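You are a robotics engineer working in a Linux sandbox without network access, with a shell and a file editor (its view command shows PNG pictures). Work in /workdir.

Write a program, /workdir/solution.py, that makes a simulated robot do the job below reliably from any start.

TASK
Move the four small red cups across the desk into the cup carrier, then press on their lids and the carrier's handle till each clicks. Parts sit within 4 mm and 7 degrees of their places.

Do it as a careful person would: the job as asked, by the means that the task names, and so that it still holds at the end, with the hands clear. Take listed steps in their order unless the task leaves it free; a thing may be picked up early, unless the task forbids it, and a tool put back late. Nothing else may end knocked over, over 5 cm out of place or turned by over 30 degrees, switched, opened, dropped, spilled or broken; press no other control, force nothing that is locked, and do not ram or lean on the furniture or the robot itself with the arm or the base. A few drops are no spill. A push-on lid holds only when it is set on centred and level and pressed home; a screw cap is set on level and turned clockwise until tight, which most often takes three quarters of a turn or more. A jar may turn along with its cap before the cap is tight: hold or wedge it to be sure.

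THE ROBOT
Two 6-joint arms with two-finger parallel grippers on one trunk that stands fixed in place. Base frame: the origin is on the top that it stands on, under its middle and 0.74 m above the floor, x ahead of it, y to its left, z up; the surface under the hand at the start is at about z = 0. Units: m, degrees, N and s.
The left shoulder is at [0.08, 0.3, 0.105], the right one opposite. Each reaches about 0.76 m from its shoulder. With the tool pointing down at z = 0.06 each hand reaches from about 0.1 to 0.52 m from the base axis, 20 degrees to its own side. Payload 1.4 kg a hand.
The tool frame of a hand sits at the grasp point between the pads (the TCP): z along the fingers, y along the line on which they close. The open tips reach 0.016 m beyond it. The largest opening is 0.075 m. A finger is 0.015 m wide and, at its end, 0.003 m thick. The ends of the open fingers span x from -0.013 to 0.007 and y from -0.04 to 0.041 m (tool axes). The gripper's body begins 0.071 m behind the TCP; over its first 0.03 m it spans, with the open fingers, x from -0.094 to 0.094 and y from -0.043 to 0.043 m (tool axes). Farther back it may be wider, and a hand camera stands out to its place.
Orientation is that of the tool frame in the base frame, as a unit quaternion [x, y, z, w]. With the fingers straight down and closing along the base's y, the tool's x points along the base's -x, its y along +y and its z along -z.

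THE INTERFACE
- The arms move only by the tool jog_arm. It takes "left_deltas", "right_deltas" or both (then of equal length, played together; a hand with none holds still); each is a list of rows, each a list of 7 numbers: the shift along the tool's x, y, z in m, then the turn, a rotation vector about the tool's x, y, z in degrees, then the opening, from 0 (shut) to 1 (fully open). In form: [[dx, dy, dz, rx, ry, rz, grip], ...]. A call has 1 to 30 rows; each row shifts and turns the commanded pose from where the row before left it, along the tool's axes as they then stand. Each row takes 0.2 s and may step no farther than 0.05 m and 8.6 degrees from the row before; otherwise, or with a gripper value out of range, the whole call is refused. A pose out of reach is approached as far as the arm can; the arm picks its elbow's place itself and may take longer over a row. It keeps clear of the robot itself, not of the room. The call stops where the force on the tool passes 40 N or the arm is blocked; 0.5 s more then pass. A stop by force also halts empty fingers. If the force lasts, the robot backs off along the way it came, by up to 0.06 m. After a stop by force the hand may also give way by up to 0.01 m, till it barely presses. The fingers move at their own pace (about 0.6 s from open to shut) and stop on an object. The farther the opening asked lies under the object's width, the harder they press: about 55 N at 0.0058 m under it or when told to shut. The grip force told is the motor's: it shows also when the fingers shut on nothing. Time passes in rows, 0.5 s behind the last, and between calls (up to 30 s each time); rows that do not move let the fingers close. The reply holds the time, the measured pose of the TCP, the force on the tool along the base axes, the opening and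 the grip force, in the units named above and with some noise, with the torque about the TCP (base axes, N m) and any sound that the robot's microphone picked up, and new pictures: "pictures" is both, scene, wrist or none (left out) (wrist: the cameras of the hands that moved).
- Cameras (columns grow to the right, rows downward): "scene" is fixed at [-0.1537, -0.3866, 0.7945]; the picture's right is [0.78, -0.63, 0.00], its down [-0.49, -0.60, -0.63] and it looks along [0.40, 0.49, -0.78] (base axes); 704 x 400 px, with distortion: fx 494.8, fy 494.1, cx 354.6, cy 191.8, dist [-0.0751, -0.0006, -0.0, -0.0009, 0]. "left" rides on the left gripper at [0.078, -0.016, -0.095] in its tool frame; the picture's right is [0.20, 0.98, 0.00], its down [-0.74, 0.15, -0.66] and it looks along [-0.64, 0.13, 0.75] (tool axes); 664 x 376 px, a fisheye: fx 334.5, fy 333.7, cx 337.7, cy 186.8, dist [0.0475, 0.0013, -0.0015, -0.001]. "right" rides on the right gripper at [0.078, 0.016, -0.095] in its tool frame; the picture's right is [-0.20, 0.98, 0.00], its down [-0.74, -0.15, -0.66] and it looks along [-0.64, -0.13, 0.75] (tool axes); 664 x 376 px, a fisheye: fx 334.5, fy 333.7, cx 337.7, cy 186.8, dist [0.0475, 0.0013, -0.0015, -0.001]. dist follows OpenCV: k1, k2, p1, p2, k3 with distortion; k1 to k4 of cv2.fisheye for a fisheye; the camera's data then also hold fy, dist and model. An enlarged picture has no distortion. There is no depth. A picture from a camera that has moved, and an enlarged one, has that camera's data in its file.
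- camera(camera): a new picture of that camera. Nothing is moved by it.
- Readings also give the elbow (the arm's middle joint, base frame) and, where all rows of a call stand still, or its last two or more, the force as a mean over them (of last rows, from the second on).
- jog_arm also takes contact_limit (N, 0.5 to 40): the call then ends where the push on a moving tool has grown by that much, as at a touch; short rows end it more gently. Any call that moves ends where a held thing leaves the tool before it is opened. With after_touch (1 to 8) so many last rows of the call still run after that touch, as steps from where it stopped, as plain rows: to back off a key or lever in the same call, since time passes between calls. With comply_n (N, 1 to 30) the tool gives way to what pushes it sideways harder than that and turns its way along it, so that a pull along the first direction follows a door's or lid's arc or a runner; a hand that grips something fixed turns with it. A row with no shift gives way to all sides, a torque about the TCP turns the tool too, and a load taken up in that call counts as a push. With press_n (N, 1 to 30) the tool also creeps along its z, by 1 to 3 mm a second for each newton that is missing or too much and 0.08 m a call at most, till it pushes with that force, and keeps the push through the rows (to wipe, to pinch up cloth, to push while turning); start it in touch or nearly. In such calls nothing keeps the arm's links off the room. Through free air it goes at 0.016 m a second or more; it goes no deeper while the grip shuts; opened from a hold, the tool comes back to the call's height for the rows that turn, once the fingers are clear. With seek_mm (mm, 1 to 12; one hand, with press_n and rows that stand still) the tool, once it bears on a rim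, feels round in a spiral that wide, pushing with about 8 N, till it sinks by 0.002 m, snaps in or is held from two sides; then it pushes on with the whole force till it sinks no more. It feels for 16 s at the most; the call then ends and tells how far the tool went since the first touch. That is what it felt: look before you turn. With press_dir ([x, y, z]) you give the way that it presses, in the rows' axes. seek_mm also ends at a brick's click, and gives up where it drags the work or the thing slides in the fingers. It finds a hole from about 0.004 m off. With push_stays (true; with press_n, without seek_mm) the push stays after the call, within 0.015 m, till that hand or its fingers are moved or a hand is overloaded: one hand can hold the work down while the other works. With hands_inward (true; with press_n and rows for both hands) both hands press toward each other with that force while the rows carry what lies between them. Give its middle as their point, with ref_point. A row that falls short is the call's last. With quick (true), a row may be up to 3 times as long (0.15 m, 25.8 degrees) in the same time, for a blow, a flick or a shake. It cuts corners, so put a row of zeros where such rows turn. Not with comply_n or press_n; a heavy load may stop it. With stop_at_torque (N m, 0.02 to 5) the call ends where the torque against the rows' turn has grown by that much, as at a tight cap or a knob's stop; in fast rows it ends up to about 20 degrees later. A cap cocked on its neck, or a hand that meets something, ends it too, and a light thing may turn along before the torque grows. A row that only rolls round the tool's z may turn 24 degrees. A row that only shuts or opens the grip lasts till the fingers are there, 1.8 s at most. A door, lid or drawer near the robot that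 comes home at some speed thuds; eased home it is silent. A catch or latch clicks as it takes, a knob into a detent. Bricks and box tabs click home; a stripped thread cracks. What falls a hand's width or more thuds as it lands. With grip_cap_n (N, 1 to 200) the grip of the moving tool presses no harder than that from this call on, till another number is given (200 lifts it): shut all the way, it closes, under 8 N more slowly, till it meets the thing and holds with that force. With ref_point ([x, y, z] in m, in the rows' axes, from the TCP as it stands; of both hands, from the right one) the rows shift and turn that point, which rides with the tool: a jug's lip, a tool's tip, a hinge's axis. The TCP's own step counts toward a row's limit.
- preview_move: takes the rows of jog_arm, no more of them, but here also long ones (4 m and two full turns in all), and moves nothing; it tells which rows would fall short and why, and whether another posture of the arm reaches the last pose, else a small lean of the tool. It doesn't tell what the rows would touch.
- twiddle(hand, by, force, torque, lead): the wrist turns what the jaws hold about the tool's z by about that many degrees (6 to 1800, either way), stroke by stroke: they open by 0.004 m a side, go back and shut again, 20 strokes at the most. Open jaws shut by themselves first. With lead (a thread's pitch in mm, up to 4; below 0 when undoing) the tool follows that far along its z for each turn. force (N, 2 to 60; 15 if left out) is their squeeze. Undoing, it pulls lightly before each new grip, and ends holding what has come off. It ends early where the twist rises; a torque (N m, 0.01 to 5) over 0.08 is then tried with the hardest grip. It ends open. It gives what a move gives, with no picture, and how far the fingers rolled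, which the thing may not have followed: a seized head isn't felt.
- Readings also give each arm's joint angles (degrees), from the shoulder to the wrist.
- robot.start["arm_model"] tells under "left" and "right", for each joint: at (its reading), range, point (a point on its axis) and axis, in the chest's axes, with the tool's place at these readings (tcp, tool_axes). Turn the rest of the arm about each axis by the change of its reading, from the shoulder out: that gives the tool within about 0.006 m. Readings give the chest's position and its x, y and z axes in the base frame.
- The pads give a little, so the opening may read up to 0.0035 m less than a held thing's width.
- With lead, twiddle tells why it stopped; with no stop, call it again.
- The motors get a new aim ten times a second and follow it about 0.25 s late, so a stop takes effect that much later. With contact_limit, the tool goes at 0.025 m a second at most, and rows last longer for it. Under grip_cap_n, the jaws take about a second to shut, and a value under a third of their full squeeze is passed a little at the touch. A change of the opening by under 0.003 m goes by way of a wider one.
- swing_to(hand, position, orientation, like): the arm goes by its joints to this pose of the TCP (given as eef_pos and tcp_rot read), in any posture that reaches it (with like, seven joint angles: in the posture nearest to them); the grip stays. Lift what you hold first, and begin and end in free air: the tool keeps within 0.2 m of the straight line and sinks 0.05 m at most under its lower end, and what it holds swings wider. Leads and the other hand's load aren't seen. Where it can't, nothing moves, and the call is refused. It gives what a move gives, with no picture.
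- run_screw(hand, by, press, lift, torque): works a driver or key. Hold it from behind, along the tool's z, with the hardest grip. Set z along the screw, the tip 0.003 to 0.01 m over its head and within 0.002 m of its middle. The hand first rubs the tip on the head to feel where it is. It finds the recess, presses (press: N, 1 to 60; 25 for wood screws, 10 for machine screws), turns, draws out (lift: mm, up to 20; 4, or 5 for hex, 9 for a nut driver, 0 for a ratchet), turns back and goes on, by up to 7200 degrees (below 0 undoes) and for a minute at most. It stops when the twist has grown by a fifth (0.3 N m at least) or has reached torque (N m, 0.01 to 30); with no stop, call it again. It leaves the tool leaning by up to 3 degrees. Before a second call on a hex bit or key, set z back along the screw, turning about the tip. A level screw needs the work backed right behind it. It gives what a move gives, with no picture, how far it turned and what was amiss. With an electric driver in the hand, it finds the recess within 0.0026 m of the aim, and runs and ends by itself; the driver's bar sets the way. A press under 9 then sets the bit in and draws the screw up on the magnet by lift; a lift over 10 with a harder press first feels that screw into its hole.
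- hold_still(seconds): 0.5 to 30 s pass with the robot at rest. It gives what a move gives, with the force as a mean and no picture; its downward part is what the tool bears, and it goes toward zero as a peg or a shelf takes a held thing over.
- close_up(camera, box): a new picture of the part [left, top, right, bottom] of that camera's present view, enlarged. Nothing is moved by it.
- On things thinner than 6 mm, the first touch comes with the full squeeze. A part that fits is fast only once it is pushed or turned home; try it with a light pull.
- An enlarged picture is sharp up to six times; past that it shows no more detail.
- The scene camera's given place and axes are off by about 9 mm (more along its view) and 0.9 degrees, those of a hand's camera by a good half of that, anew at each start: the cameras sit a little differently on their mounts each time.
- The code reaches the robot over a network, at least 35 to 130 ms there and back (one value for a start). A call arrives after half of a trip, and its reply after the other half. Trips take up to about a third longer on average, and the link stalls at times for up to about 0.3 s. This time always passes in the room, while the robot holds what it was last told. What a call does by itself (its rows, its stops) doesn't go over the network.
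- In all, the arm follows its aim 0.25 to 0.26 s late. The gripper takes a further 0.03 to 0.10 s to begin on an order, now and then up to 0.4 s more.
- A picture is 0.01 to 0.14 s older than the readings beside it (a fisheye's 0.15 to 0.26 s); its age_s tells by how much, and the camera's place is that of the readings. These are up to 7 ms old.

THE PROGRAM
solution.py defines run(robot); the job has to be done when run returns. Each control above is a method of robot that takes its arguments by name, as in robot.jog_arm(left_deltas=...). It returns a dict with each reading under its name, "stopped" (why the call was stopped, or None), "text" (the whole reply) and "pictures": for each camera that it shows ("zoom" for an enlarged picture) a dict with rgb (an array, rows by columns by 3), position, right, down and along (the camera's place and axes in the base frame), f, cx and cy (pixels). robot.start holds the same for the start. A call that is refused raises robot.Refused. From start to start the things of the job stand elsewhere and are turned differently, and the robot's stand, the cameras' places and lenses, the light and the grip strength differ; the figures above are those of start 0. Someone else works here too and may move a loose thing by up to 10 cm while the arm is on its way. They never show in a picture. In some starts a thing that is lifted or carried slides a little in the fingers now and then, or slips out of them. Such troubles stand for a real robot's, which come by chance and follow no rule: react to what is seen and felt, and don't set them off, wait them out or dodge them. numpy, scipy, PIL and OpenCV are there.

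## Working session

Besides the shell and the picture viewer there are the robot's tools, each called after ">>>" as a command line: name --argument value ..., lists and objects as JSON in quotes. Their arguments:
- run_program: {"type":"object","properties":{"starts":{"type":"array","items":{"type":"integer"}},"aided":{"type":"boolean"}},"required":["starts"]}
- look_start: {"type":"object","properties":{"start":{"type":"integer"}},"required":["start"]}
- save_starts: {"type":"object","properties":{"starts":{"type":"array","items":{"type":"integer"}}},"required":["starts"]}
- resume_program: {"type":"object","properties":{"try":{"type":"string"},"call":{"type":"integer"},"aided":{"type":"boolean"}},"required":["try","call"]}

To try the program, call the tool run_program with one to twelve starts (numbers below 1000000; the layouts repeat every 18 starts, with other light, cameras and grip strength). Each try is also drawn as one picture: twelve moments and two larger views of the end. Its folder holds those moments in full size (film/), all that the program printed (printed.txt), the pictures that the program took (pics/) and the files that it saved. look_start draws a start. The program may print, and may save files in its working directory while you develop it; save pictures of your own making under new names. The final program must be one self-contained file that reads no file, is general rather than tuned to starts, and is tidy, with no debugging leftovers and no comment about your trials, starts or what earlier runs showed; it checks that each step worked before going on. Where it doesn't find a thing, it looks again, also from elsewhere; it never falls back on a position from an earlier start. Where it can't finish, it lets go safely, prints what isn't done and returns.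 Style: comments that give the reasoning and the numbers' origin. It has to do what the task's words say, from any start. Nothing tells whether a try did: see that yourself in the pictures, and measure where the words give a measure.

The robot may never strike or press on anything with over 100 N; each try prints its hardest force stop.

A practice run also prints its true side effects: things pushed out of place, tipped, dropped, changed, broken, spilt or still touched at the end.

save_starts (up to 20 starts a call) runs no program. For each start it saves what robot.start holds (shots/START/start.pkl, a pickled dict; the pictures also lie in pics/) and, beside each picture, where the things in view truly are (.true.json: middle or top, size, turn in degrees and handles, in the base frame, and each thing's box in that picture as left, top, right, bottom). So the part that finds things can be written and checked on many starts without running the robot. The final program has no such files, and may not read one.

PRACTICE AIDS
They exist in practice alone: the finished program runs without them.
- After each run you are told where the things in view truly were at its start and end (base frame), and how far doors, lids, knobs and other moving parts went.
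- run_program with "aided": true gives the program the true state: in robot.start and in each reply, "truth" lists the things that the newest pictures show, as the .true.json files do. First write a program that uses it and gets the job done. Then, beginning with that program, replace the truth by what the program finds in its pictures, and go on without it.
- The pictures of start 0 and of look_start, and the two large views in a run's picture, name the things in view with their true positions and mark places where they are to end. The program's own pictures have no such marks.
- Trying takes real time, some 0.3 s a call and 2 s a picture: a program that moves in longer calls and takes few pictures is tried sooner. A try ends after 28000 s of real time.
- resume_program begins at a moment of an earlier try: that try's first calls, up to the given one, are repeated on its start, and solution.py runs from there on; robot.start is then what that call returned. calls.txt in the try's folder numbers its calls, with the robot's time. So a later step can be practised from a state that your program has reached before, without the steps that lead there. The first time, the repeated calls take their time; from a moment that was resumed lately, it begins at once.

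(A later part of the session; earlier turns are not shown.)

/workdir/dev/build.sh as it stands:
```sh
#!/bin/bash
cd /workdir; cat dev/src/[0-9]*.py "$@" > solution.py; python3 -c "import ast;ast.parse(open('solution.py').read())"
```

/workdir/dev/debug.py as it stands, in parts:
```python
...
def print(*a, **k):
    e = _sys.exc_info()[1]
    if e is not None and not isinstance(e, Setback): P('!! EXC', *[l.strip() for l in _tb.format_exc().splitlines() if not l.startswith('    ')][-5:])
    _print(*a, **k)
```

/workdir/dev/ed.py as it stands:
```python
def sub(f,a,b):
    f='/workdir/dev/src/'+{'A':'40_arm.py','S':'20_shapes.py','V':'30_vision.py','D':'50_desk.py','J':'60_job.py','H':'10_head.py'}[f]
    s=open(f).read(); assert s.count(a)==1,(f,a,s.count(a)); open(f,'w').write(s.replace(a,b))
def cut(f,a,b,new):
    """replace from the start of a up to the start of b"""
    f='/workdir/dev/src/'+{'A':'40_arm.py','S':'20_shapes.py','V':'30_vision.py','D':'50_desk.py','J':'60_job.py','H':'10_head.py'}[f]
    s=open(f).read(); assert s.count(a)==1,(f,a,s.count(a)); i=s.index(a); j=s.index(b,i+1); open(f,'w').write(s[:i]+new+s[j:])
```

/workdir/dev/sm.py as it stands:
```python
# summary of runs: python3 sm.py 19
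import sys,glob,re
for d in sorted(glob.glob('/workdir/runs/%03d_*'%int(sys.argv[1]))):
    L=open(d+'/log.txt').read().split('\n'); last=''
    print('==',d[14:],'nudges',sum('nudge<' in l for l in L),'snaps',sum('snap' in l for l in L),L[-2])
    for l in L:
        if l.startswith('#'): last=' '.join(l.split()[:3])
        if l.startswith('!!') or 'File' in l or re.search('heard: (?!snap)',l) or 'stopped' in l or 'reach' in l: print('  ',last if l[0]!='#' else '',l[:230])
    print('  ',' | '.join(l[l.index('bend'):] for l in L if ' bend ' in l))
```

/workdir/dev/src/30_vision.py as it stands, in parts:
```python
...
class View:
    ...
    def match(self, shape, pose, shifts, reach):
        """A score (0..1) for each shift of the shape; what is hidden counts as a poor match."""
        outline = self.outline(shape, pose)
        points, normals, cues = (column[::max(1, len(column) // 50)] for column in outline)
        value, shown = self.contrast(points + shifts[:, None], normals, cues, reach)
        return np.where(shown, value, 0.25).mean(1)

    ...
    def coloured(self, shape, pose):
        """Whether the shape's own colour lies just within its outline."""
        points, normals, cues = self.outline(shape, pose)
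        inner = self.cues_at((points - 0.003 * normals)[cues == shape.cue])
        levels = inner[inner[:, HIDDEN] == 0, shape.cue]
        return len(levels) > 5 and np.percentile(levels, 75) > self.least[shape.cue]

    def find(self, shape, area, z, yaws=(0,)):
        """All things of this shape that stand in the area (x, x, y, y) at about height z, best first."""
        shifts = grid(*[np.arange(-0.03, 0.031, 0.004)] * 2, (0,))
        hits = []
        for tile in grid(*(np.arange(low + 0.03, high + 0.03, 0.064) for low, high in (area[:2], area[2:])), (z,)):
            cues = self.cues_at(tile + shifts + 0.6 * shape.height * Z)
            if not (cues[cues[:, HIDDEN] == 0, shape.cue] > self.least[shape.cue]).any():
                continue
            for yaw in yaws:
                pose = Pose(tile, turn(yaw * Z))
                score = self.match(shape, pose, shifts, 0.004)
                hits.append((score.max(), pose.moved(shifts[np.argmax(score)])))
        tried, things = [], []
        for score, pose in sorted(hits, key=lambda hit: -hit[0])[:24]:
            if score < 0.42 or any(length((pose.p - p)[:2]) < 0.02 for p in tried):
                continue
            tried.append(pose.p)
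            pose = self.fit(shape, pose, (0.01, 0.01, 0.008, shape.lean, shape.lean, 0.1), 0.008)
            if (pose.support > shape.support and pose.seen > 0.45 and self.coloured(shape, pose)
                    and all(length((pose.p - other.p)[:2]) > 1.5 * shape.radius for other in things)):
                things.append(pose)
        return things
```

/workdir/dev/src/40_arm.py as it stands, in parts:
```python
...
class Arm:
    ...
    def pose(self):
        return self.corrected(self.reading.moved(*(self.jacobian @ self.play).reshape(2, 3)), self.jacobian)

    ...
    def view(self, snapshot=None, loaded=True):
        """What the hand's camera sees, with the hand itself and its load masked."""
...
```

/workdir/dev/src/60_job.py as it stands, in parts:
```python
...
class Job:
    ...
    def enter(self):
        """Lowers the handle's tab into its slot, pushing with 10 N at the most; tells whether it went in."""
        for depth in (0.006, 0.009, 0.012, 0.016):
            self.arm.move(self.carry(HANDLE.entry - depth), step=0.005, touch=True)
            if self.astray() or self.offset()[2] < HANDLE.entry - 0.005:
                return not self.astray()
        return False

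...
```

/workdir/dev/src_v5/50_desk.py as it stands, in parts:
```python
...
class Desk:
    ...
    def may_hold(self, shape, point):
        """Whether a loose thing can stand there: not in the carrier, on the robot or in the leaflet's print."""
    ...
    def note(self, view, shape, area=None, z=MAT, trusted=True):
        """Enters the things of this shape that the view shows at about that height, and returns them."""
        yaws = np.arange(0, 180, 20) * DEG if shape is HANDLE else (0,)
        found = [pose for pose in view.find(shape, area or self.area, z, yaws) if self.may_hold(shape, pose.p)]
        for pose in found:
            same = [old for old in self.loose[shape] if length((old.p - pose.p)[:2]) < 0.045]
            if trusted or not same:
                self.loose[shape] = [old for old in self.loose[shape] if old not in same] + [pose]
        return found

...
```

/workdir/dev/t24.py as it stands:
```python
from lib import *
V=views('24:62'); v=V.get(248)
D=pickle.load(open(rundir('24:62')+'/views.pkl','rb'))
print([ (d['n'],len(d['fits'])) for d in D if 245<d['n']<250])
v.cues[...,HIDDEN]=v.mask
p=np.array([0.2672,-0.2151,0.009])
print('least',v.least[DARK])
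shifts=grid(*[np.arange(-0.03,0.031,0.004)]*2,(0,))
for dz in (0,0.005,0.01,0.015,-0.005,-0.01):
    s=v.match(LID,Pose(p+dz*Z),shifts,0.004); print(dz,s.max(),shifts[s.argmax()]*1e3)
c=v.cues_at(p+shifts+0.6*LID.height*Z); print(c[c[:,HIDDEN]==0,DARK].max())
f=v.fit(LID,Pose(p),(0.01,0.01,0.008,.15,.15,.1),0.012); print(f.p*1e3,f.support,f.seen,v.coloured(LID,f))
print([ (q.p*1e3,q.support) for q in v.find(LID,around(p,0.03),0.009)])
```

```bash
cd /workdir/dev; python3 - <<'EOF'
from ed import *
sub('V','''    def find(self, shape, area, z, yaws=(0,)):
        """All things of this shape that stand in the area (x, x, y, y) at about height z, best first."""''','''    def find(self, shape, area, z, yaws=(0,), strict=1.0):
        """All things of this shape that stand in the area (x, x, y, y) at about height z, best first."""''')
sub('V','''            if (pose.support > shape.support and pose.seen > 0.45 and self.coloured(shape, pose)
''','''            # What is so far off that it cannot be placed to 6 mm cannot be told from other things either.
            if (pose.support > strict * shape.support and pose.seen > 0.45 and pose.spread[:2].max() < 0.006
                    and self.coloured(shape, pose)
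''')
sub('D','''        found = [pose for pose in view.find(shape, area or self.area, z, yaws) if self.may_hold(shape, pose.p)]
''','''        # In a small area that is searched from close by, a poorer match is no chance match.
        found = view.find(shape, area or self.area, z, yaws, 0.8 if area else 1)
        found = [pose for pose in found if self.may_hold(shape, pose.p)]
''')
sub('J','for depth in (0.006, 0.009, 0.012, 0.016):','for depth in (0.006, 0.009, 0.012, 0.016, 0.017):')
import glob,re,numpy as np
for f in sorted(glob.glob('/workdir/runs/02[1234]_*/log.txt')):
    best={}; gap=0; G={}
    for l in open(f):
        m=re.search(r'gap (\S+) ',l)
        if m: gap=float(m.group(1))
        m=re.search(r'v(\d+) inspect<align held\S+ \S+ d (\S+) .*sup \S+/(\S+)',l)
        if m:
            n=int(m.group(1)); G[n]=gap
            if n not in best or float(m.group(3))>best[n][0]: best[n]=(float(m.group(3)),eval(m.group(2)))
    print(f[14:25],' '.join(f"{n}{'H' if G[n]<12 else 'C' if G[n]<56 else 'L'}{d[1]}".replace(' ','') for n,d in best.items() if np.linalg.norm(d[1])>2.6))
EOF
```

```text
021_start19 139C[-3.5,4.0,3.1] 299L[0.9,-0.9,-2.7]
021_start20 113C[-0.8,0.4,4.4]
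021_start26 
021_start27 60C[-1.8,0.5,3.4]
021_start29 47C[-2.4,1.6,1.1] 74C[-2.6,1.1,1.1] 76C[1.2,-0.6,-2.9] 100C[-2.1,1.9,1.1] 129C[-2.3,1.6,1.1]
021_start30 84C[-0.9,1.4,3.7]
022_start21 35C[-2.7,1.7,1.3] 68C[-3.0,1.1,1.5] 96C[-2.1,1.8,1.3] 130C[-2.4,1.4,1.1] 306H[0.6,-4.6,3.1]
022_start22 33C[-2.2,0.9,1.3]
022_start23 33C[-1.9,1.8,1.2] 51C[-1.9,1.7,1.1] 107C[-2.1,1.3,1.3]
022_start24 58C[-2.5,0.7,1.2] 83C[-2.0,1.5,1.0] 109C[-2.5,1.2,1.3]
022_start25 33C[-2.4,1.4,1.2] 57C[-3.2,1.2,2.6]
022_start32 35C[-2.4,1.5,1.4] 60C[-2.6,1.1,1.4] 86C[-1.9,1.7,1.2] 116C[-2.1,1.2,1.2]
022_start35 58C[-1.8,2.6,0.1] 68C[-2.6,1.0,1.0] 119C[-2.2,1.1,1.1]
022_start38 33C[3.6,-0.6,4.1] 36C[-2.4,1.4,1.9] 61C[-2.5,0.8,1.3] 86C[-2.0,1.5,1.1]
023_start36 64C[-1.6,1.8,1.3] 88C[-2.2,1.1,1.2] 114C[-1.9,1.6,1.2]
023_start37 96C[-2.1,1.5,1.3] 127C[-2.2,1.0,1.0]
023_start43 83C[-2.5,0.6,1.0]
023_start44 33C[-2.1,1.5,0.9] 64C[-2.0,2.2,1.1] 89C[-3.0,1.3,1.9] 114C[-2.0,1.6,0.9]
023_start45 57C[-2.6,0.8,1.2] 90C[-2.0,1.8,1.1]
023_start46 79C[-1.5,1.7,1.6] 82C[1.6,-2.0,-1.6] 85C[-1.5,1.9,1.1] 112C[-2.4,1.3,1.8]
023_start47 33C[-2.5,1.5,1.3] 61C[-2.9,1.2,1.6] 109C[-2.3,1.5,1.1]
023_start48 57C[-2.4,1.1,1.4]
023_start49 35C[-2.1,1.7,1.1] 61C[-1.6,2.0,0.9] 94C[-3.8,2.2,4.0] 102C[1.4,-0.9,-3.2] 115C[2.1,-1.1,-3.8] 128C[2.1,-2.8,-0.6] 130C[-1.5,0.9,2.7] 134C[1.4,-0.8,-2.6] 139C[-1.4,0.8,2.8]
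023_start51 33C[-2.3,0.8,1.0] 83C[-2.2,1.2,1.0]
023_start52 33C[-2.8,-0.7,2.8] 91C[-2.4,0.8,1.2]
023_start53 80C[-2.8,0.8,1.3] 133C[-2.6,1.1,1.3]
024_start47 35C[-2.6,1.7,1.5] 75C[-2.8,1.2,1.4] 99C[-1.8,1.7,0.8] 123C[-2.3,1.4,0.9]
024_start54 57C[-1.7,2.0,1.4] 93C[-2.3,1.2,1.5]
024_start55 81C[-1.3,2.4,1.3] 83C[-2.2,1.7,1.3] 278H[0.6,-1.5,-3.7]
024_start56 38C[-2.7,1.5,1.4] 67C[-2.9,0.9,1.5] 124C[-5.2,2.1,1.8]
024_start57 33C[-2.3,0.9,1.3] 93C[-1.3,0.8,2.9]
024_start58 61C[-2.4,0.7,0.9] 87C[-2.3,1.8,1.3] 111C[-2.6,1.3,1.6]
024_start59 42C[-1.8,2.5,2.9] 68C[-1.8,1.9,1.5] 121C[-1.8,1.3,5.3]
024_start60 33C[-2.4,1.4,1.3] 60C[-2.6,0.7,1.3] 63C[1.3,-0.4,-2.6] 90C[-2.1,1.6,1.1]
024_start61 33C[-2.3,1.2,1.1] 59C[-2.5,0.7,1.5] 109C[-2.2,1.0,1.0]
024_start62 134C[-2.1,1.1,1.3]
024_start63 63C[-2.6,0.8,1.3] 67C[2.8,-0.9,-1.4] 70C[-2.4,0.8,0.9] 74C[2.5,-0.9,-1.0] 77C[-2.4,0.8,1.0] 104C[-2.2,1.7,1.3]
024_start64 58C[-1.7,2.2,1.6] 85C[-3.2,2.1,2.7] 87C[-1.4,1.0,2.9] 111C[-2.0,1.8,1.1]
```

```bash
cd /workdir/dev; ./build.sh dev/debug.py; python3 t24.py | tail -1
```

```text
[]
```

>>> run_program --starts '[65,66,67,68,69,70,71,72,73,74,75,76]'

```text
start 65: the program ran to its end; ended at 530 s after 299 calls; force stops 0; side effects: none; picture: runs/025_start65/film.png
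truly, at the start (base frame, m): small red cup middle [0.491, 0.328, 0.048], turned -64.0 degrees; small red cup middle [0.438, 0.192, 0.048], turned -120.0 degrees; small red cup middle [0.339, 0.238, 0.048], turned 99.0 degrees; small red cup middle [0.241, 0.271, 0.048], turned 177.0 degrees; small black lid middle [0.492, -0.196, 0.018], turned 5.0 degrees; small black lid middle [0.379, -0.184, 0.018], turned -5.0 degrees; small black lid middle [0.275, -0.103, 0.018], turned -90.0 degrees; small black lid middle [0.187, -0.192, 0.013], turned -130.0 degrees; carrier handle middle [0.465, 0.045, 0.071], turned -90.0 degrees; display module middle [0.43, -0.305, 0.022], turned -90.0 degrees; driver module middle [0.36, -0.281, 0.024], turned -90.0 degrees; driver module middle [0.36, -0.334, 0.024], turned -90.0 degrees; encoder knob middle [0.43, -0.38, 0.028], turned -90.0 degrees; plug-in relay middle [0.29, -0.3, 0.033], turned -90.0 degrees; driver module middle [0.36, -0.387, 0.024], turned -90.0 degrees; plug-in relay middle [0.29, -0.375, 0.033], turned -90.0 degrees
truly, at the end (base frame, m): small red cup middle [0.283, 0.088, 0.051], turned -114.0 degrees; small red cup middle [0.283, 0.002, 0.051], turned -157.0 degrees; small red cup middle [0.368, 0.088, 0.051], turned 76.0 degrees; small red cup middle [0.369, 0.002, 0.051], turned 142.0 degrees; small black lid middle [0.369, 0.002, 0.092], turned -57.0 degrees; small black lid middle [0.283, 0.002, 0.092], turned -2.0 degrees; small black lid middle [0.368, 0.088, 0.092], turned -63.0 degrees; small black lid middle [0.283, 0.088, 0.092], turned -19.0 degrees; carrier handle middle [0.325, 0.045, 0.088], turned -90.0 degrees; plug-in relay middle [0.29, -0.375, 0.033], turned -90.0 degrees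; plug-in relay middle [0.29, -0.3, 0.033], turned -90.0 degrees; driver module middle [0.36, -0.387, 0.024], turned -90.0 degrees; driver module middle [0.36, -0.334, 0.024], turned -90.0 degrees; driver module middle [0.36, -0.281, 0.024], turned -90.0 degrees; encoder knob middle [0.43, -0.38, 0.028], turned -90.0 degrees; display module middle [0.43, -0.305, 0.022], turned -90.0 degrees
Done: the four cups are in the carrier, and their lids and the handle have clicked home.

start 66: the program ran to its end; ended at 508 s after 282 calls; force stops 0; side effects: none; picture: runs/025_start66/film.png
truly, at the start (base frame, m): small red cup middle [0.484, 0.334, 0.048], turned -88.0 degrees; small red cup middle [0.45, 0.247, 0.048], turned 123.0 degrees; small red cup middle [0.283, 0.334, 0.048], turned 5.0 degrees; small red cup middle [0.354, 0.245, 0.048], turned -8.0 degrees; small black lid middle [0.39, -0.1, 0.018], turned -90.0 degrees; small black lid middle [0.45, -0.186, 0.018], turned 18.0 degrees; small black lid middle [0.3, -0.171, 0.018], turned -81.0 degrees; small black lid middle [0.191, -0.127, 0.014], turned -74.0 degrees; carrier handle middle [0.465, 0.045, 0.071], turned -90.0 degrees; display module middle [0.43, -0.305, 0.022], turned -90.0 degrees; driver module middle [0.36, -0.281, 0.024], turned -90.0 degrees; driver module middle [0.36, -0.334, 0.024], turned -90.0 degrees; encoder knob middle [0.43, -0.38, 0.028], turned -90.0 degrees; plug-in relay middle [0.29, -0.3, 0.033], turned -90.0 degrees; driver module middle [0.36, -0.387, 0.024], turned -90.0 degrees; plug-in relay middle [0.29, -0.375, 0.033], turned -90.0 degrees
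truly, at the end (base frame, m): small red cup middle [0.283, 0.088, 0.051], turned -137.0 degrees; small red cup middle [0.282, 0.002, 0.051], turned 79.0 degrees; small red cup middle [0.368, 0.002, 0.051], turned -49.0 degrees; small red cup middle [0.368, 0.088, 0.051], turned -29.0 degrees; small black lid middle [0.368, 0.002, 0.092], turned -107.0 degrees; small black lid middle [0.282, 0.002, 0.092], turned 55.0 degrees; small black lid middle [0.368, 0.088, 0.092], turned -53.0 degrees; small black lid middle [0.283, 0.088, 0.092], turned -102.0 degrees; carrier handle middle [0.325, 0.045, 0.088], turned -90.0 degrees; plug-in relay middle [0.29, -0.375, 0.033], turned -90.0 degrees; plug-in relay middle [0.29, -0.3, 0.033], turned -90.0 degrees; driver module middle [0.36, -0.387, 0.024], turned -90.0 degrees; driver module middle [0.36, -0.334, 0.024], turned -90.0 degrees; driver module middle [0.36, -0.281, 0.024], turned -90.0 degrees; encoder knob middle [0.43, -0.38, 0.028], turned -90.0 degrees; display module middle [0.43, -0.305, 0.022], turned -90.0 degrees
Trying again: a cup is not where it was.
Done: the four cups are in the carrier, and their lids and the handle have clicked home.

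start 67: the program ran to its end; ended at 444 s after 275 calls; force stops 0; side effects: none; picture: runs/025_start67/film.png
truly, at the start (base frame, m): small red cup middle [0.38, 0.321, 0.048], turned 8.0 degrees; small red cup middle [0.388, 0.192, 0.048], turned -120.0 degrees; small red cup middle [0.287, 0.224, 0.048], turned 90.0 degrees; small red cup middle [0.195, 0.21, 0.048], turned 85.0 degrees; small black lid middle [0.34, -0.1, 0.018], turned -90.0 degrees; small black lid middle [0.312, -0.198, 0.018], turned -113.0 degrees; small black lid middle [0.225, -0.103, 0.018], turned -90.0 degrees; small black lid middle [0.218, -0.196, 0.018], turned -90.0 degrees; carrier handle middle [0.415, 0.045, 0.071], turned -90.0 degrees; display module middle [0.38, -0.305, 0.022], turned -90.0 degrees; encoder knob middle [0.38, -0.38, 0.028], turned -90.0 degrees; driver module middle [0.31, -0.281, 0.024], turned -90.0 degrees; driver module middle [0.31, -0.334, 0.024], turned -90.0 degrees; driver module middle [0.31, -0.387, 0.024], turned -90.0 degrees; plug-in relay middle [0.24, -0.3, 0.033], turned -90.0 degrees; plug-in relay middle [0.24, -0.375, 0.033], turned -90.0 degrees
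truly, at the end (base frame, m): small red cup middle [0.319, 0.088, 0.051], turned -37.0 degrees; small red cup middle [0.232, 0.087, 0.051], turned -152.0 degrees; small red cup middle [0.319, 0.001, 0.051], turned 55.0 degrees; small red cup middle [0.232, 0.001, 0.051], turned 25.0 degrees; small black lid middle [0.232, 0.087, 0.092], turned -115.0 degrees; small black lid middle [0.232, 0.001, 0.092], turned -110.0 degrees; small black lid middle [0.319, 0.088, 0.092], turned -61.0 degrees; small black lid middle [0.319, 0.001, 0.092], turned -66.0 degrees; carrier handle middle [0.275, 0.045, 0.088], turned -91.0 degrees; plug-in relay middle [0.24, -0.375, 0.033], turned -90.0 degrees; driver module middle [0.31, -0.387, 0.024], turned -90.0 degrees; plug-in relay middle [0.24, -0.3, 0.033], turned -90.0 degrees; driver module middle [0.31, -0.334, 0.024], turned -90.0 degrees; encoder knob middle [0.38, -0.38, 0.028], turned -90.0 degrees; driver module middle [0.31, -0.281, 0.024], turned -90.0 degrees; display module middle [0.38, -0.305, 0.022], turned -90.0 degrees
Trying again: the cup did not go home.
Done: the four cups are in the carrier, and their lids and the handle have clicked home.

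start 68: the program ran to its end; ended at 443 s after 261 calls; force stops 0; side effects: none; picture: runs/025_start68/film.png
truly, at the start (base frame, m): small red cup middle [0.446, 0.32, 0.048], turned -31.0 degrees; small red cup middle [0.22, 0.311, 0.048], turned -136.0 degrees; small red cup middle [0.338, 0.332, 0.048], turned -28.0 degrees; small red cup middle [0.334, 0.246, 0.048], turned -95.0 degrees; small black lid middle [0.469, -0.072, 0.018], turned -91.0 degrees; small black lid middle [0.382, -0.076, 0.018], turned -90.0 degrees; small black lid middle [0.161, -0.136, 0.008], turned 100.0 degrees; small black lid middle [0.268, -0.146, 0.018], turned -90.0 degrees; carrier handle middle [0.465, 0.095, 0.071], turned -90.0 degrees; driver module middle [0.36, -0.284, 0.024], turned -90.0 degrees; encoder knob middle [0.43, -0.33, 0.028], turned -90.0 degrees; display module middle [0.43, -0.255, 0.022], turned -90.0 degrees; driver module middle [0.36, -0.337, 0.024], turned -90.0 degrees; driver module middle [0.36, -0.231, 0.024], turned -90.0 degrees; plug-in relay middle [0.29, -0.325, 0.033], turned -90.0 degrees; plug-in relay middle [0.29, -0.25, 0.033], turned -90.0 degrees
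truly, at the end (base frame, m): small red cup middle [0.283, 0.138, 0.051], turned -71.0 degrees; small red cup middle [0.369, 0.052, 0.051], turned 152.0 degrees; small red cup middle [0.283, 0.052, 0.051], turned -81.0 degrees; small red cup middle [0.369, 0.138, 0.051], turned -82.0 degrees; small black lid middle [0.283, 0.052, 0.092], turned -47.0 degrees; small black lid middle [0.369, 0.052, 0.092], turned -80.0 degrees; small black lid middle [0.369, 0.138, 0.092], turned 149.0 degrees; small black lid middle [0.283, 0.138, 0.092], turned -62.0 degrees; carrier handle middle [0.325, 0.095, 0.088], turned -90.0 degrees; plug-in relay middle [0.29, -0.325, 0.033], turned -90.0 degrees; driver module middle [0.36, -0.337, 0.024], turned -90.0 degrees; plug-in relay middle [0.29, -0.25, 0.033], turned -90.0 degrees; driver module middle [0.36, -0.284, 0.024], turned -90.0 degrees; controller main board middle [0.35, -0.505, 0.027], turned -90.0 degrees; controller kit board middle [0.36, -0.505, 0.01], turned -90.0 degrees; encoder knob middle [0.43, -0.33, 0.028], turned -90.0 degrees
Done: the four cups are in the carrier, and their lids and the handle have clicked home.

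start 69: the program ran to its end; ended at 556 s after 335 calls; force stops 0; side effects: none; picture: runs/025_start69/film.png
truly, at the start (base frame, m): small red cup middle [0.414, 0.401, 0.048], turned -124.0 degrees; small red cup middle [0.438, 0.292, 0.048], turned -120.0 degrees; small red cup middle [0.29, 0.397, 0.048], turned 179.0 degrees; small red cup middle [0.274, 0.305, 0.048], turned 172.0 degrees; small black lid middle [0.39, 0.0, 0.018], turned -90.0 degrees; small black lid middle [0.413, -0.104, 0.018], turned 94.0 degrees; small black lid middle [0.192, -0.023, 0.014], turned 99.0 degrees; small black lid middle [0.302, -0.087, 0.018], turned -109.0 degrees; carrier handle middle [0.465, 0.145, 0.071], turned -90.0 degrees; encoder knob middle [0.43, -0.28, 0.028], turned -90.0 degrees; driver module middle [0.36, -0.287, 0.024], turned -90.0 degrees; driver module middle [0.36, -0.234, 0.024], turned -90.0 degrees; display module middle [0.43, -0.205, 0.022], turned -90.0 degrees; plug-in relay middle [0.29, -0.275, 0.033], turned -90.0 degrees; driver module middle [0.36, -0.181, 0.024], turned -90.0 degrees; plug-in relay middle [0.29, -0.2, 0.033], turned -90.0 degrees
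truly, at the end (base frame, m): small red cup middle [0.284, 0.101, 0.051], turned -180.0 degrees; small red cup middle [0.284, 0.187, 0.051], turned -148.0 degrees; small red cup middle [0.37, 0.187, 0.051], turned 136.0 degrees; small red cup middle [0.37, 0.102, 0.051], turned 138.0 degrees; small black lid middle [0.284, 0.187, 0.092], turned -89.0 degrees; small black lid middle [0.284, 0.101, 0.092], turned 91.0 degrees; small black lid middle [0.37, 0.102, 0.092], turned 102.0 degrees; small black lid middle [0.37, 0.187, 0.092], turned -72.0 degrees; carrier handle middle [0.326, 0.144, 0.088], turned -90.0 degrees; plug-in relay middle [0.29, -0.275, 0.033], turned -90.0 degrees; controller main board middle [0.35, -0.455, 0.027], turned -90.0 degrees; controller kit board middle [0.36, -0.455, 0.01], turned -90.0 degrees; driver module middle [0.36, -0.287, 0.024], turned -90.0 degrees; plug-in relay middle [0.29, -0.2, 0.033], turned -90.0 degrees; driver module middle [0.36, -0.234, 0.024], turned -90.0 degrees; encoder knob middle [0.43, -0.28, 0.028], turned -90.0 degrees
Trying again: the cup did not go home.
Trying again: the cup did not go home.
Trying again: the cup did not go home.
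Trying again: a lid is not where it was.
Trying again: the handle did not go home.
Done: the four cups are in the carrier, and their lids and the handle have clicked home.

start 70: the program ran to its end; ended at 833 s after 392 calls; force stops 0; side effects: none; picture: runs/025_start70/film.png
truly, at the start (base frame, m): small red cup middle [0.399, 0.481, 0.048], turned -165.0 degrees; small red cup middle [0.388, 0.392, 0.048], turned -120.0 degrees; small red cup middle [0.318, 0.481, 0.048], turned -102.0 degrees; small red cup middle [0.173, 0.478, 0.048], turned 173.0 degrees; small black lid middle [0.325, 0.064, 0.018], turned 103.0 degrees; small black lid middle [0.429, 0.037, 0.018], turned 179.0 degrees; small black lid middle [0.228, 0.018, 0.018], turned -100.0 degrees; small black lid middle [0.022, 0.125, 0.008], turned 124.0 degrees; carrier handle middle [0.411, 0.245, 0.072], turned -90.0 degrees; encoder knob middle [0.38, -0.18, 0.028], turned -90.0 degrees; controller main board middle [0.3, -0.355, 0.027], turned -90.0 degrees; controller kit board middle [0.31, -0.355, 0.01], turned -90.0 degrees; cup leaflet middle [0.582, 0.26, 0.133], turned -90.0 degrees; driver module middle [0.31, -0.187, 0.024], turned -90.0 degrees; cup practice board middle [0.31, 0.26, 0.015], turned -90.0 degrees; cup carrier middle [0.275, 0.245, 0.029], turned -90.0 degrees
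truly, at the end (base frame, m): small red cup middle [0.232, 0.288, 0.051], turned -178.0 degrees; small red cup middle [0.232, 0.202, 0.051], turned -180.0 degrees; small red cup middle [0.319, 0.288, 0.051], turned -140.0 degrees; small red cup middle [0.318, 0.202, 0.051], turned 93.0 degrees; small black lid middle [0.232, 0.288, 0.092], turned 149.0 degrees; small black lid middle [0.318, 0.202, 0.092], turned -150.0 degrees; small black lid middle [0.319, 0.288, 0.092], turned -45.0 degrees; small black lid middle [0.022, 0.125, 0.008], turned 124.0 degrees; carrier handle middle [0.415, 0.245, 0.071], turned -90.0 degrees; controller main board middle [0.3, -0.355, 0.027], turned -90.0 degrees; controller kit board middle [0.31, -0.355, 0.01], turned -90.0 degrees; cup carrier middle [0.275, 0.245, 0.029], turned -90.0 degrees; cup practice board middle [0.31, 0.26, 0.015], turned -90.0 degrees; plug-in relay middle [0.24, -0.175, 0.033], turned -90.0 degrees; driver module middle [0.31, -0.187, 0.024], turned -90.0 degrees; encoder knob middle [0.38, -0.18, 0.028], turned -90.0 degrees
Trying again: a lid is not where it was.
Trying again: a lid is not where it was.
Trying again: a lid is not where it was.
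Trying again: a lid is not where it was.
Trying again: a lid is not where it was.
Trying again: a lid is not where it was.
Trying again: a lid is not where it was.
Trying again: a lid is not where it was.
Trying again: a lid is not where it was.
Trying again: a lid is not where it was.
Trying again: a lid is not where it was.
Trying again: a lid is not where it was.
Trying again: a lid is not where it was.
Trying again: a lid is not where it was.
Trying again: a lid is not where it was.
Trying again: a lid is not where it was.
Trying again: a lid is not where it was.
Trying again: a lid is not where it was.
Trying again: a lid is not where it was.
Trying again: a lid is not where it was.
Not done, since a lid is not where it was. Not in place: lid, handle.

start 71: the program ran to its end; ended at 448 s after 279 calls; force stops 0; side effects: none; picture: runs/025_start71/film.png
truly, at the start (base frame, m): small red cup middle [0.455, 0.324, 0.048], turned 178.0 degrees; small red cup middle [0.489, 0.239, 0.048], turned 78.0 degrees; small red cup middle [0.279, 0.34, 0.048], turned 132.0 degrees; small red cup middle [0.334, 0.246, 0.048], turned -95.0 degrees; small black lid middle [0.39, -0.05, 0.018], turned -90.0 degrees; small black lid middle [0.338, -0.145, 0.018], turned -15.0 degrees; small black lid middle [0.275, -0.053, 0.018], turned -90.0 degrees; small black lid middle [0.137, -0.1, 0.008], turned -103.0 degrees; carrier handle middle [0.465, 0.095, 0.071], turned -90.0 degrees; encoder knob middle [0.43, -0.33, 0.028], turned -90.0 degrees; driver module middle [0.36, -0.284, 0.024], turned -90.0 degrees; display module middle [0.43, -0.255, 0.022], turned -90.0 degrees; driver module middle [0.36, -0.337, 0.024], turned -90.0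 degrees; driver module middle [0.36, -0.231, 0.024], turned -90.0 degrees; plug-in relay middle [0.29, -0.325, 0.033], turned -90.0 degrees; plug-in relay middle [0.29, -0.25, 0.033], turned -90.0 degrees
truly, at the end (base frame, m): small red cup middle [0.282, 0.051, 0.051], turned 128.0 degrees; small red cup middle [0.282, 0.138, 0.051], turned 50.0 degrees; small red cup middle [0.369, 0.052, 0.051], turned 84.0 degrees; small red cup middle [0.369, 0.138, 0.051], turned -116.0 degrees; small black lid middle [0.369, 0.052, 0.092], turned -96.0 degrees; small black lid middle [0.282, 0.051, 0.092], turned -2.0 degrees; small black lid middle [0.369, 0.138, 0.092], turned -58.0 degrees; small black lid middle [0.282, 0.138, 0.092], turned -60.0 degrees; carrier handle middle [0.325, 0.095, 0.088], turned -90.0 degrees; plug-in relay middle [0.29, -0.325, 0.033], turned -90.0 degrees; driver module middle [0.36, -0.337, 0.024], turned -90.0 degrees; plug-in relay middle [0.29, -0.25, 0.033], turned -90.0 degrees; driver module middle [0.36, -0.284, 0.024], turned -90.0 degrees; controller main board middle [0.35, -0.505, 0.027], turned -90.0 degrees; controller kit board middle [0.36, -0.505, 0.01], turned -90.0 degrees; encoder knob middle [0.43, -0.33, 0.028], turned -90.0 degrees
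Trying again: a cup is not where it was.
Done: the four cups are in the carrier, and their lids and the handle have clicked home.

start 72: the program ran to its end; ended at 514 s after 273 calls; force stops 0; side effects: none; picture: runs/025_start72/film.png
truly, at the start (base frame, m): small red cup middle [0.364, 0.329, 0.048], turned -179.0 degrees; small red cup middle [0.433, 0.228, 0.048], turned -141.0 degrees; small red cup middle [0.24, 0.342, 0.048], turned 104.0 degrees; small red cup middle [0.184, 0.234, 0.048], turned -112.0 degrees; small black lid middle [0.421, -0.169, 0.018], turned -93.0 degrees; small black lid middle [0.342, -0.135, 0.018], turned -178.0 degrees; small black lid middle [0.225, -0.103, 0.018], turned -90.0 degrees; small black lid middle [0.14, -0.166, 0.014], turned -106.0 degrees; carrier handle middle [0.415, 0.045, 0.071], turned -90.0 degrees; display module middle [0.38, -0.305, 0.022], turned -90.0 degrees; encoder knob middle [0.38, -0.38, 0.028], turned -90.0 degrees; driver module middle [0.31, -0.281, 0.024], turned -90.0 degrees; driver module middle [0.31, -0.334, 0.024], turned -90.0 degrees; driver module middle [0.31, -0.387, 0.024], turned -90.0 degrees; plug-in relay middle [0.24, -0.3, 0.033], turned -90.0 degrees; plug-in relay middle [0.24, -0.375, 0.033], turned -90.0 degrees
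truly, at the end (base frame, m): small red cup middle [0.233, 0.002, 0.051], turned 119.0 degrees; small red cup middle [0.232, 0.087, 0.051], turned 179.0 degrees; small red cup middle [0.319, 0.002, 0.051], turned 45.0 degrees; small red cup middle [0.318, 0.087, 0.051], turned -154.0 degrees; small black lid middle [0.233, 0.002, 0.092], turned -52.0 degrees; small black lid middle [0.232, 0.087, 0.092], turned -175.0 degrees; small black lid middle [0.318, 0.087, 0.092], turned -64.0 degrees; small black lid middle [0.319, 0.002, 0.092], turned -55.0 degrees; carrier handle middle [0.275, 0.045, 0.088], turned -90.0 degrees; plug-in relay middle [0.24, -0.375, 0.033], turned -90.0 degrees; driver module middle [0.31, -0.387, 0.024], turned -90.0 degrees; plug-in relay middle [0.24, -0.3, 0.033], turned -90.0 degrees; driver module middle [0.31, -0.334, 0.024], turned -90.0 degrees; encoder knob middle [0.38, -0.38, 0.028], turned -90.0 degrees; driver module middle [0.31, -0.281, 0.024], turned -90.0 degrees; display module middle [0.38, -0.305, 0.022], turned -90.0 degrees
Done: the four cups are in the carrier, and their lids and the handle have clicked home.

start 73: the program ran to its end; ended at 482 s after 292 calls; force stops 0; side effects: none; picture: runs/025_start73/film.png
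truly, at the start (base frame, m): small red cup middle [0.483, 0.39, 0.048], turned 53.0 degrees; small red cup middle [0.314, 0.326, 0.048], turned -1.0 degrees; small red cup middle [0.235, 0.315, 0.048], turned -154.0 degrees; small red cup middle [0.315, 0.256, 0.048], turned 180.0 degrees; small black lid middle [0.39, -0.05, 0.018], turned -90.0 degrees; small black lid middle [0.437, -0.14, 0.018], turned -132.0 degrees; small black lid middle [0.275, -0.053, 0.018], turned -90.0 degrees; small black lid middle [0.268, -0.146, 0.018], turned -90.0 degrees; carrier handle middle [0.465, 0.095, 0.071], turned -90.0 degrees; driver module middle [0.36, -0.284, 0.024], turned -90.0 degrees; encoder knob middle [0.43, -0.33, 0.028], turned -90.0 degrees; display module middle [0.43, -0.255, 0.022], turned -90.0 degrees; driver module middle [0.36, -0.337, 0.024], turned -90.0 degrees; driver module middle [0.36, -0.231, 0.024], turned -90.0 degrees; plug-in relay middle [0.29, -0.325, 0.033], turned -90.0 degrees; plug-in relay middle [0.29, -0.25, 0.033], turned -90.0 degrees
truly, at the end (base frame, m): small red cup middle [0.282, 0.137, 0.051], turned 4.0 degrees; small red cup middle [0.282, 0.052, 0.051], turned -54.0 degrees; small red cup middle [0.368, 0.052, 0.051], turned 147.0 degrees; small red cup middle [0.368, 0.138, 0.051], turned -154.0 degrees; small black lid middle [0.368, 0.052, 0.092], turned -97.0 degrees; small black lid middle [0.282, 0.052, 0.092], turned -126.0 degrees; small black lid middle [0.368, 0.138, 0.092], turned -59.0 degrees; small black lid middle [0.282, 0.137, 0.092], turned -62.0 degrees; carrier handle middle [0.325, 0.095, 0.088], turned -90.0 degrees; plug-in relay middle [0.29, -0.325, 0.033], turned -90.0 degrees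; driver module middle [0.36, -0.337, 0.024], turned -90.0 degrees; plug-in relay middle [0.29, -0.25, 0.033], turned -90.0 degrees; driver module middle [0.36, -0.284, 0.024], turned -90.0 degrees; controller main board middle [0.35, -0.505, 0.027], turned -90.0 degrees; controller kit board middle [0.36, -0.505, 0.01], turned -90.0 degrees; encoder knob middle [0.43, -0.33, 0.028], turned -90.0 degrees
Done: the four cups are in the carrier, and their lids and the handle have clicked home.

start 74: the program ran to its end; ended at 486 s after 292 calls; force stops 0; side effects: none; picture: runs/025_start74/film.png
truly, at the start (base frame, m): small red cup middle [0.23, 0.302, 0.048], turned 142.0 degrees; small red cup middle [0.438, 0.242, 0.048], turned -120.0 degrees; small red cup middle [0.498, 0.38, 0.048], turned 60.0 degrees; small red cup middle [0.334, 0.246, 0.048], turned -95.0 degrees; small black lid middle [0.445, -0.131, 0.018], turned -56.0 degrees; small black lid middle [0.123, 0.027, 0.008], turned -56.0 degrees; small black lid middle [0.275, -0.053, 0.018], turned -90.0 degrees; small black lid middle [0.268, -0.146, 0.018], turned -90.0 degrees; carrier handle middle [0.465, 0.095, 0.071], turned -90.0 degrees; driver module middle [0.36, -0.284, 0.024], turned -90.0 degrees; encoder knob middle [0.43, -0.33, 0.028], turned -90.0 degrees; display module middle [0.43, -0.255, 0.022], turned -90.0 degrees; driver module middle [0.36, -0.337, 0.024], turned -90.0 degrees; driver module middle [0.36, -0.231, 0.024], turned -90.0 degrees; plug-in relay middle [0.29, -0.325, 0.033], turned -90.0 degrees; plug-in relay middle [0.29, -0.25, 0.033], turned -90.0 degrees
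truly, at the end (base frame, m): small red cup middle [0.368, 0.052, 0.051], turned 87.0 degrees; small red cup middle [0.282, 0.052, 0.051], turned -160.0 degrees; small red cup middle [0.283, 0.138, 0.051], turned 13.0 degrees; small red cup middle [0.368, 0.138, 0.051], turned -111.0 degrees; small black lid middle [0.282, 0.052, 0.092], turned -38.0 degrees; small black lid middle [0.368, 0.052, 0.092], turned -48.0 degrees; small black lid middle [0.368, 0.138, 0.092], turned -59.0 degrees; small black lid middle [0.283, 0.138, 0.092], turned -62.0 degrees; carrier handle middle [0.325, 0.095, 0.088], turned -90.0 degrees; plug-in relay middle [0.29, -0.325, 0.033], turned -90.0 degrees; driver module middle [0.36, -0.337, 0.024], turned -90.0 degrees; plug-in relay middle [0.29, -0.25, 0.033], turned -90.0 degrees; driver module middle [0.36, -0.284, 0.024], turned -90.0 degrees; controller main board middle [0.35, -0.505, 0.027], turned -90.0 degrees; controller kit board middle [0.36, -0.505, 0.01], turned -90.0 degrees; encoder knob middle [0.43, -0.33, 0.028], turned -90.0 degrees
Done: the four cups are in the carrier, and their lids and the handle have clicked home.

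start 75: the program ran to its end; ended at 418 s after 271 calls; force stops 0; side effects: none; picture: runs/025_start75/film.png
truly, at the start (base frame, m): small red cup middle [0.381, 0.361, 0.048], turned -9.0 degrees; small red cup middle [0.438, 0.242, 0.048], turned -120.0 degrees; small red cup middle [0.251, 0.321, 0.048], turned 137.0 degrees; small red cup middle [0.334, 0.246, 0.048], turned -95.0 degrees; small black lid middle [0.39, -0.05, 0.018], turned -90.0 degrees; small black lid middle [0.385, -0.144, 0.018], turned -90.0 degrees; small black lid middle [0.273, -0.136, 0.018], turned 68.0 degrees; small black lid middle [0.128, -0.031, 0.008], turned 87.0 degrees; carrier handle middle [0.465, 0.095, 0.071], turned -90.0 degrees; driver module middle [0.36, -0.284, 0.024], turned -90.0 degrees; encoder knob middle [0.43, -0.33, 0.028], turned -90.0 degrees; display module middle [0.43, -0.255, 0.022], turned -90.0 degrees; driver module middle [0.36, -0.337, 0.024], turned -90.0 degrees; driver module middle [0.36, -0.231, 0.024], turned -90.0 degrees; plug-in relay middle [0.29, -0.325, 0.033], turned -90.0 degrees; plug-in relay middle [0.29, -0.25, 0.033], turned -90.0 degrees
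truly, at the end (base frame, m): small red cup middle [0.283, 0.052, 0.051], turned -68.0 degrees; small red cup middle [0.283, 0.138, 0.051], turned -146.0 degrees; small red cup middle [0.369, 0.052, 0.051], turned 94.0 degrees; small red cup middle [0.369, 0.138, 0.051], turned -113.0 degrees; small black lid middle [0.369, 0.052, 0.092], turned -96.0 degrees; small black lid middle [0.283, 0.051, 0.092], turned -85.0 degrees; small black lid middle [0.283, 0.138, 0.092], turned 94.0 degrees; small black lid middle [0.369, 0.138, 0.092], turned 137.0 degrees; carrier handle middle [0.325, 0.095, 0.088], turned -90.0 degrees; plug-in relay middle [0.29, -0.325, 0.033], turned -90.0 degrees; driver module middle [0.36, -0.337, 0.024], turned -90.0 degrees; plug-in relay middle [0.29, -0.25, 0.033], turned -90.0 degrees; driver module middle [0.36, -0.284, 0.024], turned -90.0 degrees; controller main board middle [0.35, -0.505, 0.027], turned -90.0 degrees; controller kit board middle [0.36, -0.505, 0.01], turned -90.0 degrees; encoder knob middle [0.43, -0.33, 0.028], turned -90.0 degrees
Trying again: a cup is not where it was.
Done: the four cups are in the carrier, and their lids and the handle have clicked home.

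start 76: the program ran to its end; ended at 482 s after 277 calls; force stops 0; side effects: none; picture: runs/025_start76/film.png
truly, at the start (base frame, m): small red cup middle [0.455, 0.33, 0.048], turned -90.0 degrees; small red cup middle [0.438, 0.242, 0.048], turned -120.0 degrees; small red cup middle [0.241, 0.306, 0.048], turned 25.0 degrees; small red cup middle [0.336, 0.366, 0.048], turned -33.0 degrees; small black lid middle [0.39, -0.05, 0.018], turned -90.0 degrees; small black lid middle [0.439, -0.145, 0.018], turned 43.0 degrees; small black lid middle [0.275, -0.053, 0.018], turned -90.0 degrees; small black lid middle [0.296, -0.143, 0.018], turned 88.0 degrees; carrier handle middle [0.465, 0.095, 0.071], turned -90.0 degrees; driver module middle [0.36, -0.284, 0.024], turned -90.0 degrees; encoder knob middle [0.43, -0.33, 0.028], turned -90.0 degrees; display module middle [0.43, -0.255, 0.022], turned -90.0 degrees; driver module middle [0.36, -0.337, 0.024], turned -90.0 degrees; driver module middle [0.36, -0.231, 0.024], turned -90.0 degrees; plug-in relay middle [0.29, -0.325, 0.033], turned -90.0 degrees; plug-in relay middle [0.29, -0.25, 0.033], turned -90.0 degrees
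truly, at the end (base frame, m): small red cup middle [0.282, 0.138, 0.051], turned -132.0 degrees; small red cup middle [0.283, 0.052, 0.051], turned -160.0 degrees; small red cup middle [0.368, 0.052, 0.051], turned -32.0 degrees; small red cup middle [0.369, 0.137, 0.051], turned -72.0 degrees; small black lid middle [0.368, 0.052, 0.092], turned -97.0 degrees; small black lid middle [0.283, 0.052, 0.092], turned 50.0 degrees; small black lid middle [0.369, 0.137, 0.092], turned -58.0 degrees; small black lid middle [0.282, 0.138, 0.092], turned 114.0 degrees; carrier handle middle [0.325, 0.095, 0.088], turned -90.0 degrees; plug-in relay middle [0.29, -0.325, 0.033], turned -90.0 degrees; driver module middle [0.36, -0.337, 0.024], turned -90.0 degrees; plug-in relay middle [0.29, -0.25, 0.033], turned -90.0 degrees; controller main board middle [0.35, -0.505, 0.027], turned -90.0 degrees; driver module middle [0.36, -0.284, 0.024], turned -90.0 degrees; controller kit board middle [0.36, -0.505, 0.01], turned -90.0 degrees; encoder knob middle [0.43, -0.33, 0.028], turned -90.0 degrees
Done: the four cups are in the carrier, and their lids and the handle have clicked home.
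```

```bash
cd /workdir/dev; python3 sm.py 25 | grep -v bend | cut -c1-160 | head -50; grep -n 'lid \[[0-9-]\{1,2\}\.[0-9],1[0-9][0-9]' ../runs/025_start70/log.txt | cut -c1-170 | head -30
```

```text
== 025_start65 nudges 38 snaps 5 cpu 110 calls 299
== 025_start66 nudges 11 snaps 5 cpu 142 calls 282
   #49 103.7 l !! a cup is not where it was fetch<work
== 025_start67 nudges 18 snaps 5 cpu 99 calls 275
   #40 88.4 l !! the cup did not go home put<work
== 025_start68 nudges 4 snaps 5 cpu 110 calls 261
== 025_start69 nudges 32 snaps 5 cpu 152 calls 335
   #125 224.8 l !! the cup did not go home put<work
   #138 248.0 l !! the cup did not go home put<work
   #149 266.2 l !! the cup did not go home put<work
   #244 417.9 l !! a lid is not where it was follow<take
   #307 514.0 l !! the handle did not go home put<work
== 025_start70 nudges 15 snaps 3 cpu 329 calls 392
   #208 342.6 l !! a lid is not where it was fetch<work
   #218 370.1 l !! a lid is not where it was fetch<work
   #225 387.4 l !! a lid is not where it was fetch<work
   #235 415.9 l !! a lid is not where it was fetch<work
   #242 433.2 l !! a lid is not where it was fetch<work
   #252 460.1 l !! a lid is not where it was fetch<work
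   #262 488.3 l !! a lid is not where it was fetch<work
   #272 517.0 l !! a lid is not where it was fetch<work
   #282 544.7 l !! a lid is not where it was fetch<work
   #292 571.6 l !! a lid is not where it was fetch<work
   #302 599.0 l !! a lid is not where it was fetch<work
   #312 627.7 l !! a lid is not where it was fetch<work
   #322 655.2 l !! a lid is not where it was fetch<work
   #332 684.3 l !! a lid is not where it was fetch<work
   #339 701.1 l !! a lid is not where it was fetch<work
   #349 725.3 l !! a lid is not where it was fetch<work
   #359 750.2 l !! a lid is not where it was fetch<work
   #369 774.1 l !! a lid is not where it was fetch<work
   #379 800.7 l !! a lid is not where it was fetch<work
   #389 827.1 l !! a lid is not where it was fetch<work
== 025_start71 nudges 27 snaps 5 cpu 97 calls 279
   #73 139.7 l !! a cup is not where it was fetch<work
== 025_start72 nudges 14 snaps 5 cpu 117 calls 273
== 025_start73 nudges 27 snaps 5 cpu 115 calls 292
== 025_start74 nudges 24 snaps 5 cpu 117 calls 292
== 025_start75 nudges 20 snaps 5 cpu 95 calls 271
   #46 93.1 l !! a cup is not where it was fetch<work
== 025_start76 nudges 16 snaps 5 cpu 108 calls 277
47:   v18 find<note lid [22.8,129.4,8.5] d [-1.2,1.4,-1.5] tilt [0.5,-1.1] yaw -0.0 sup 1.00/0.82 seen 0.27 sd [2.9,5.7,5.9]
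```

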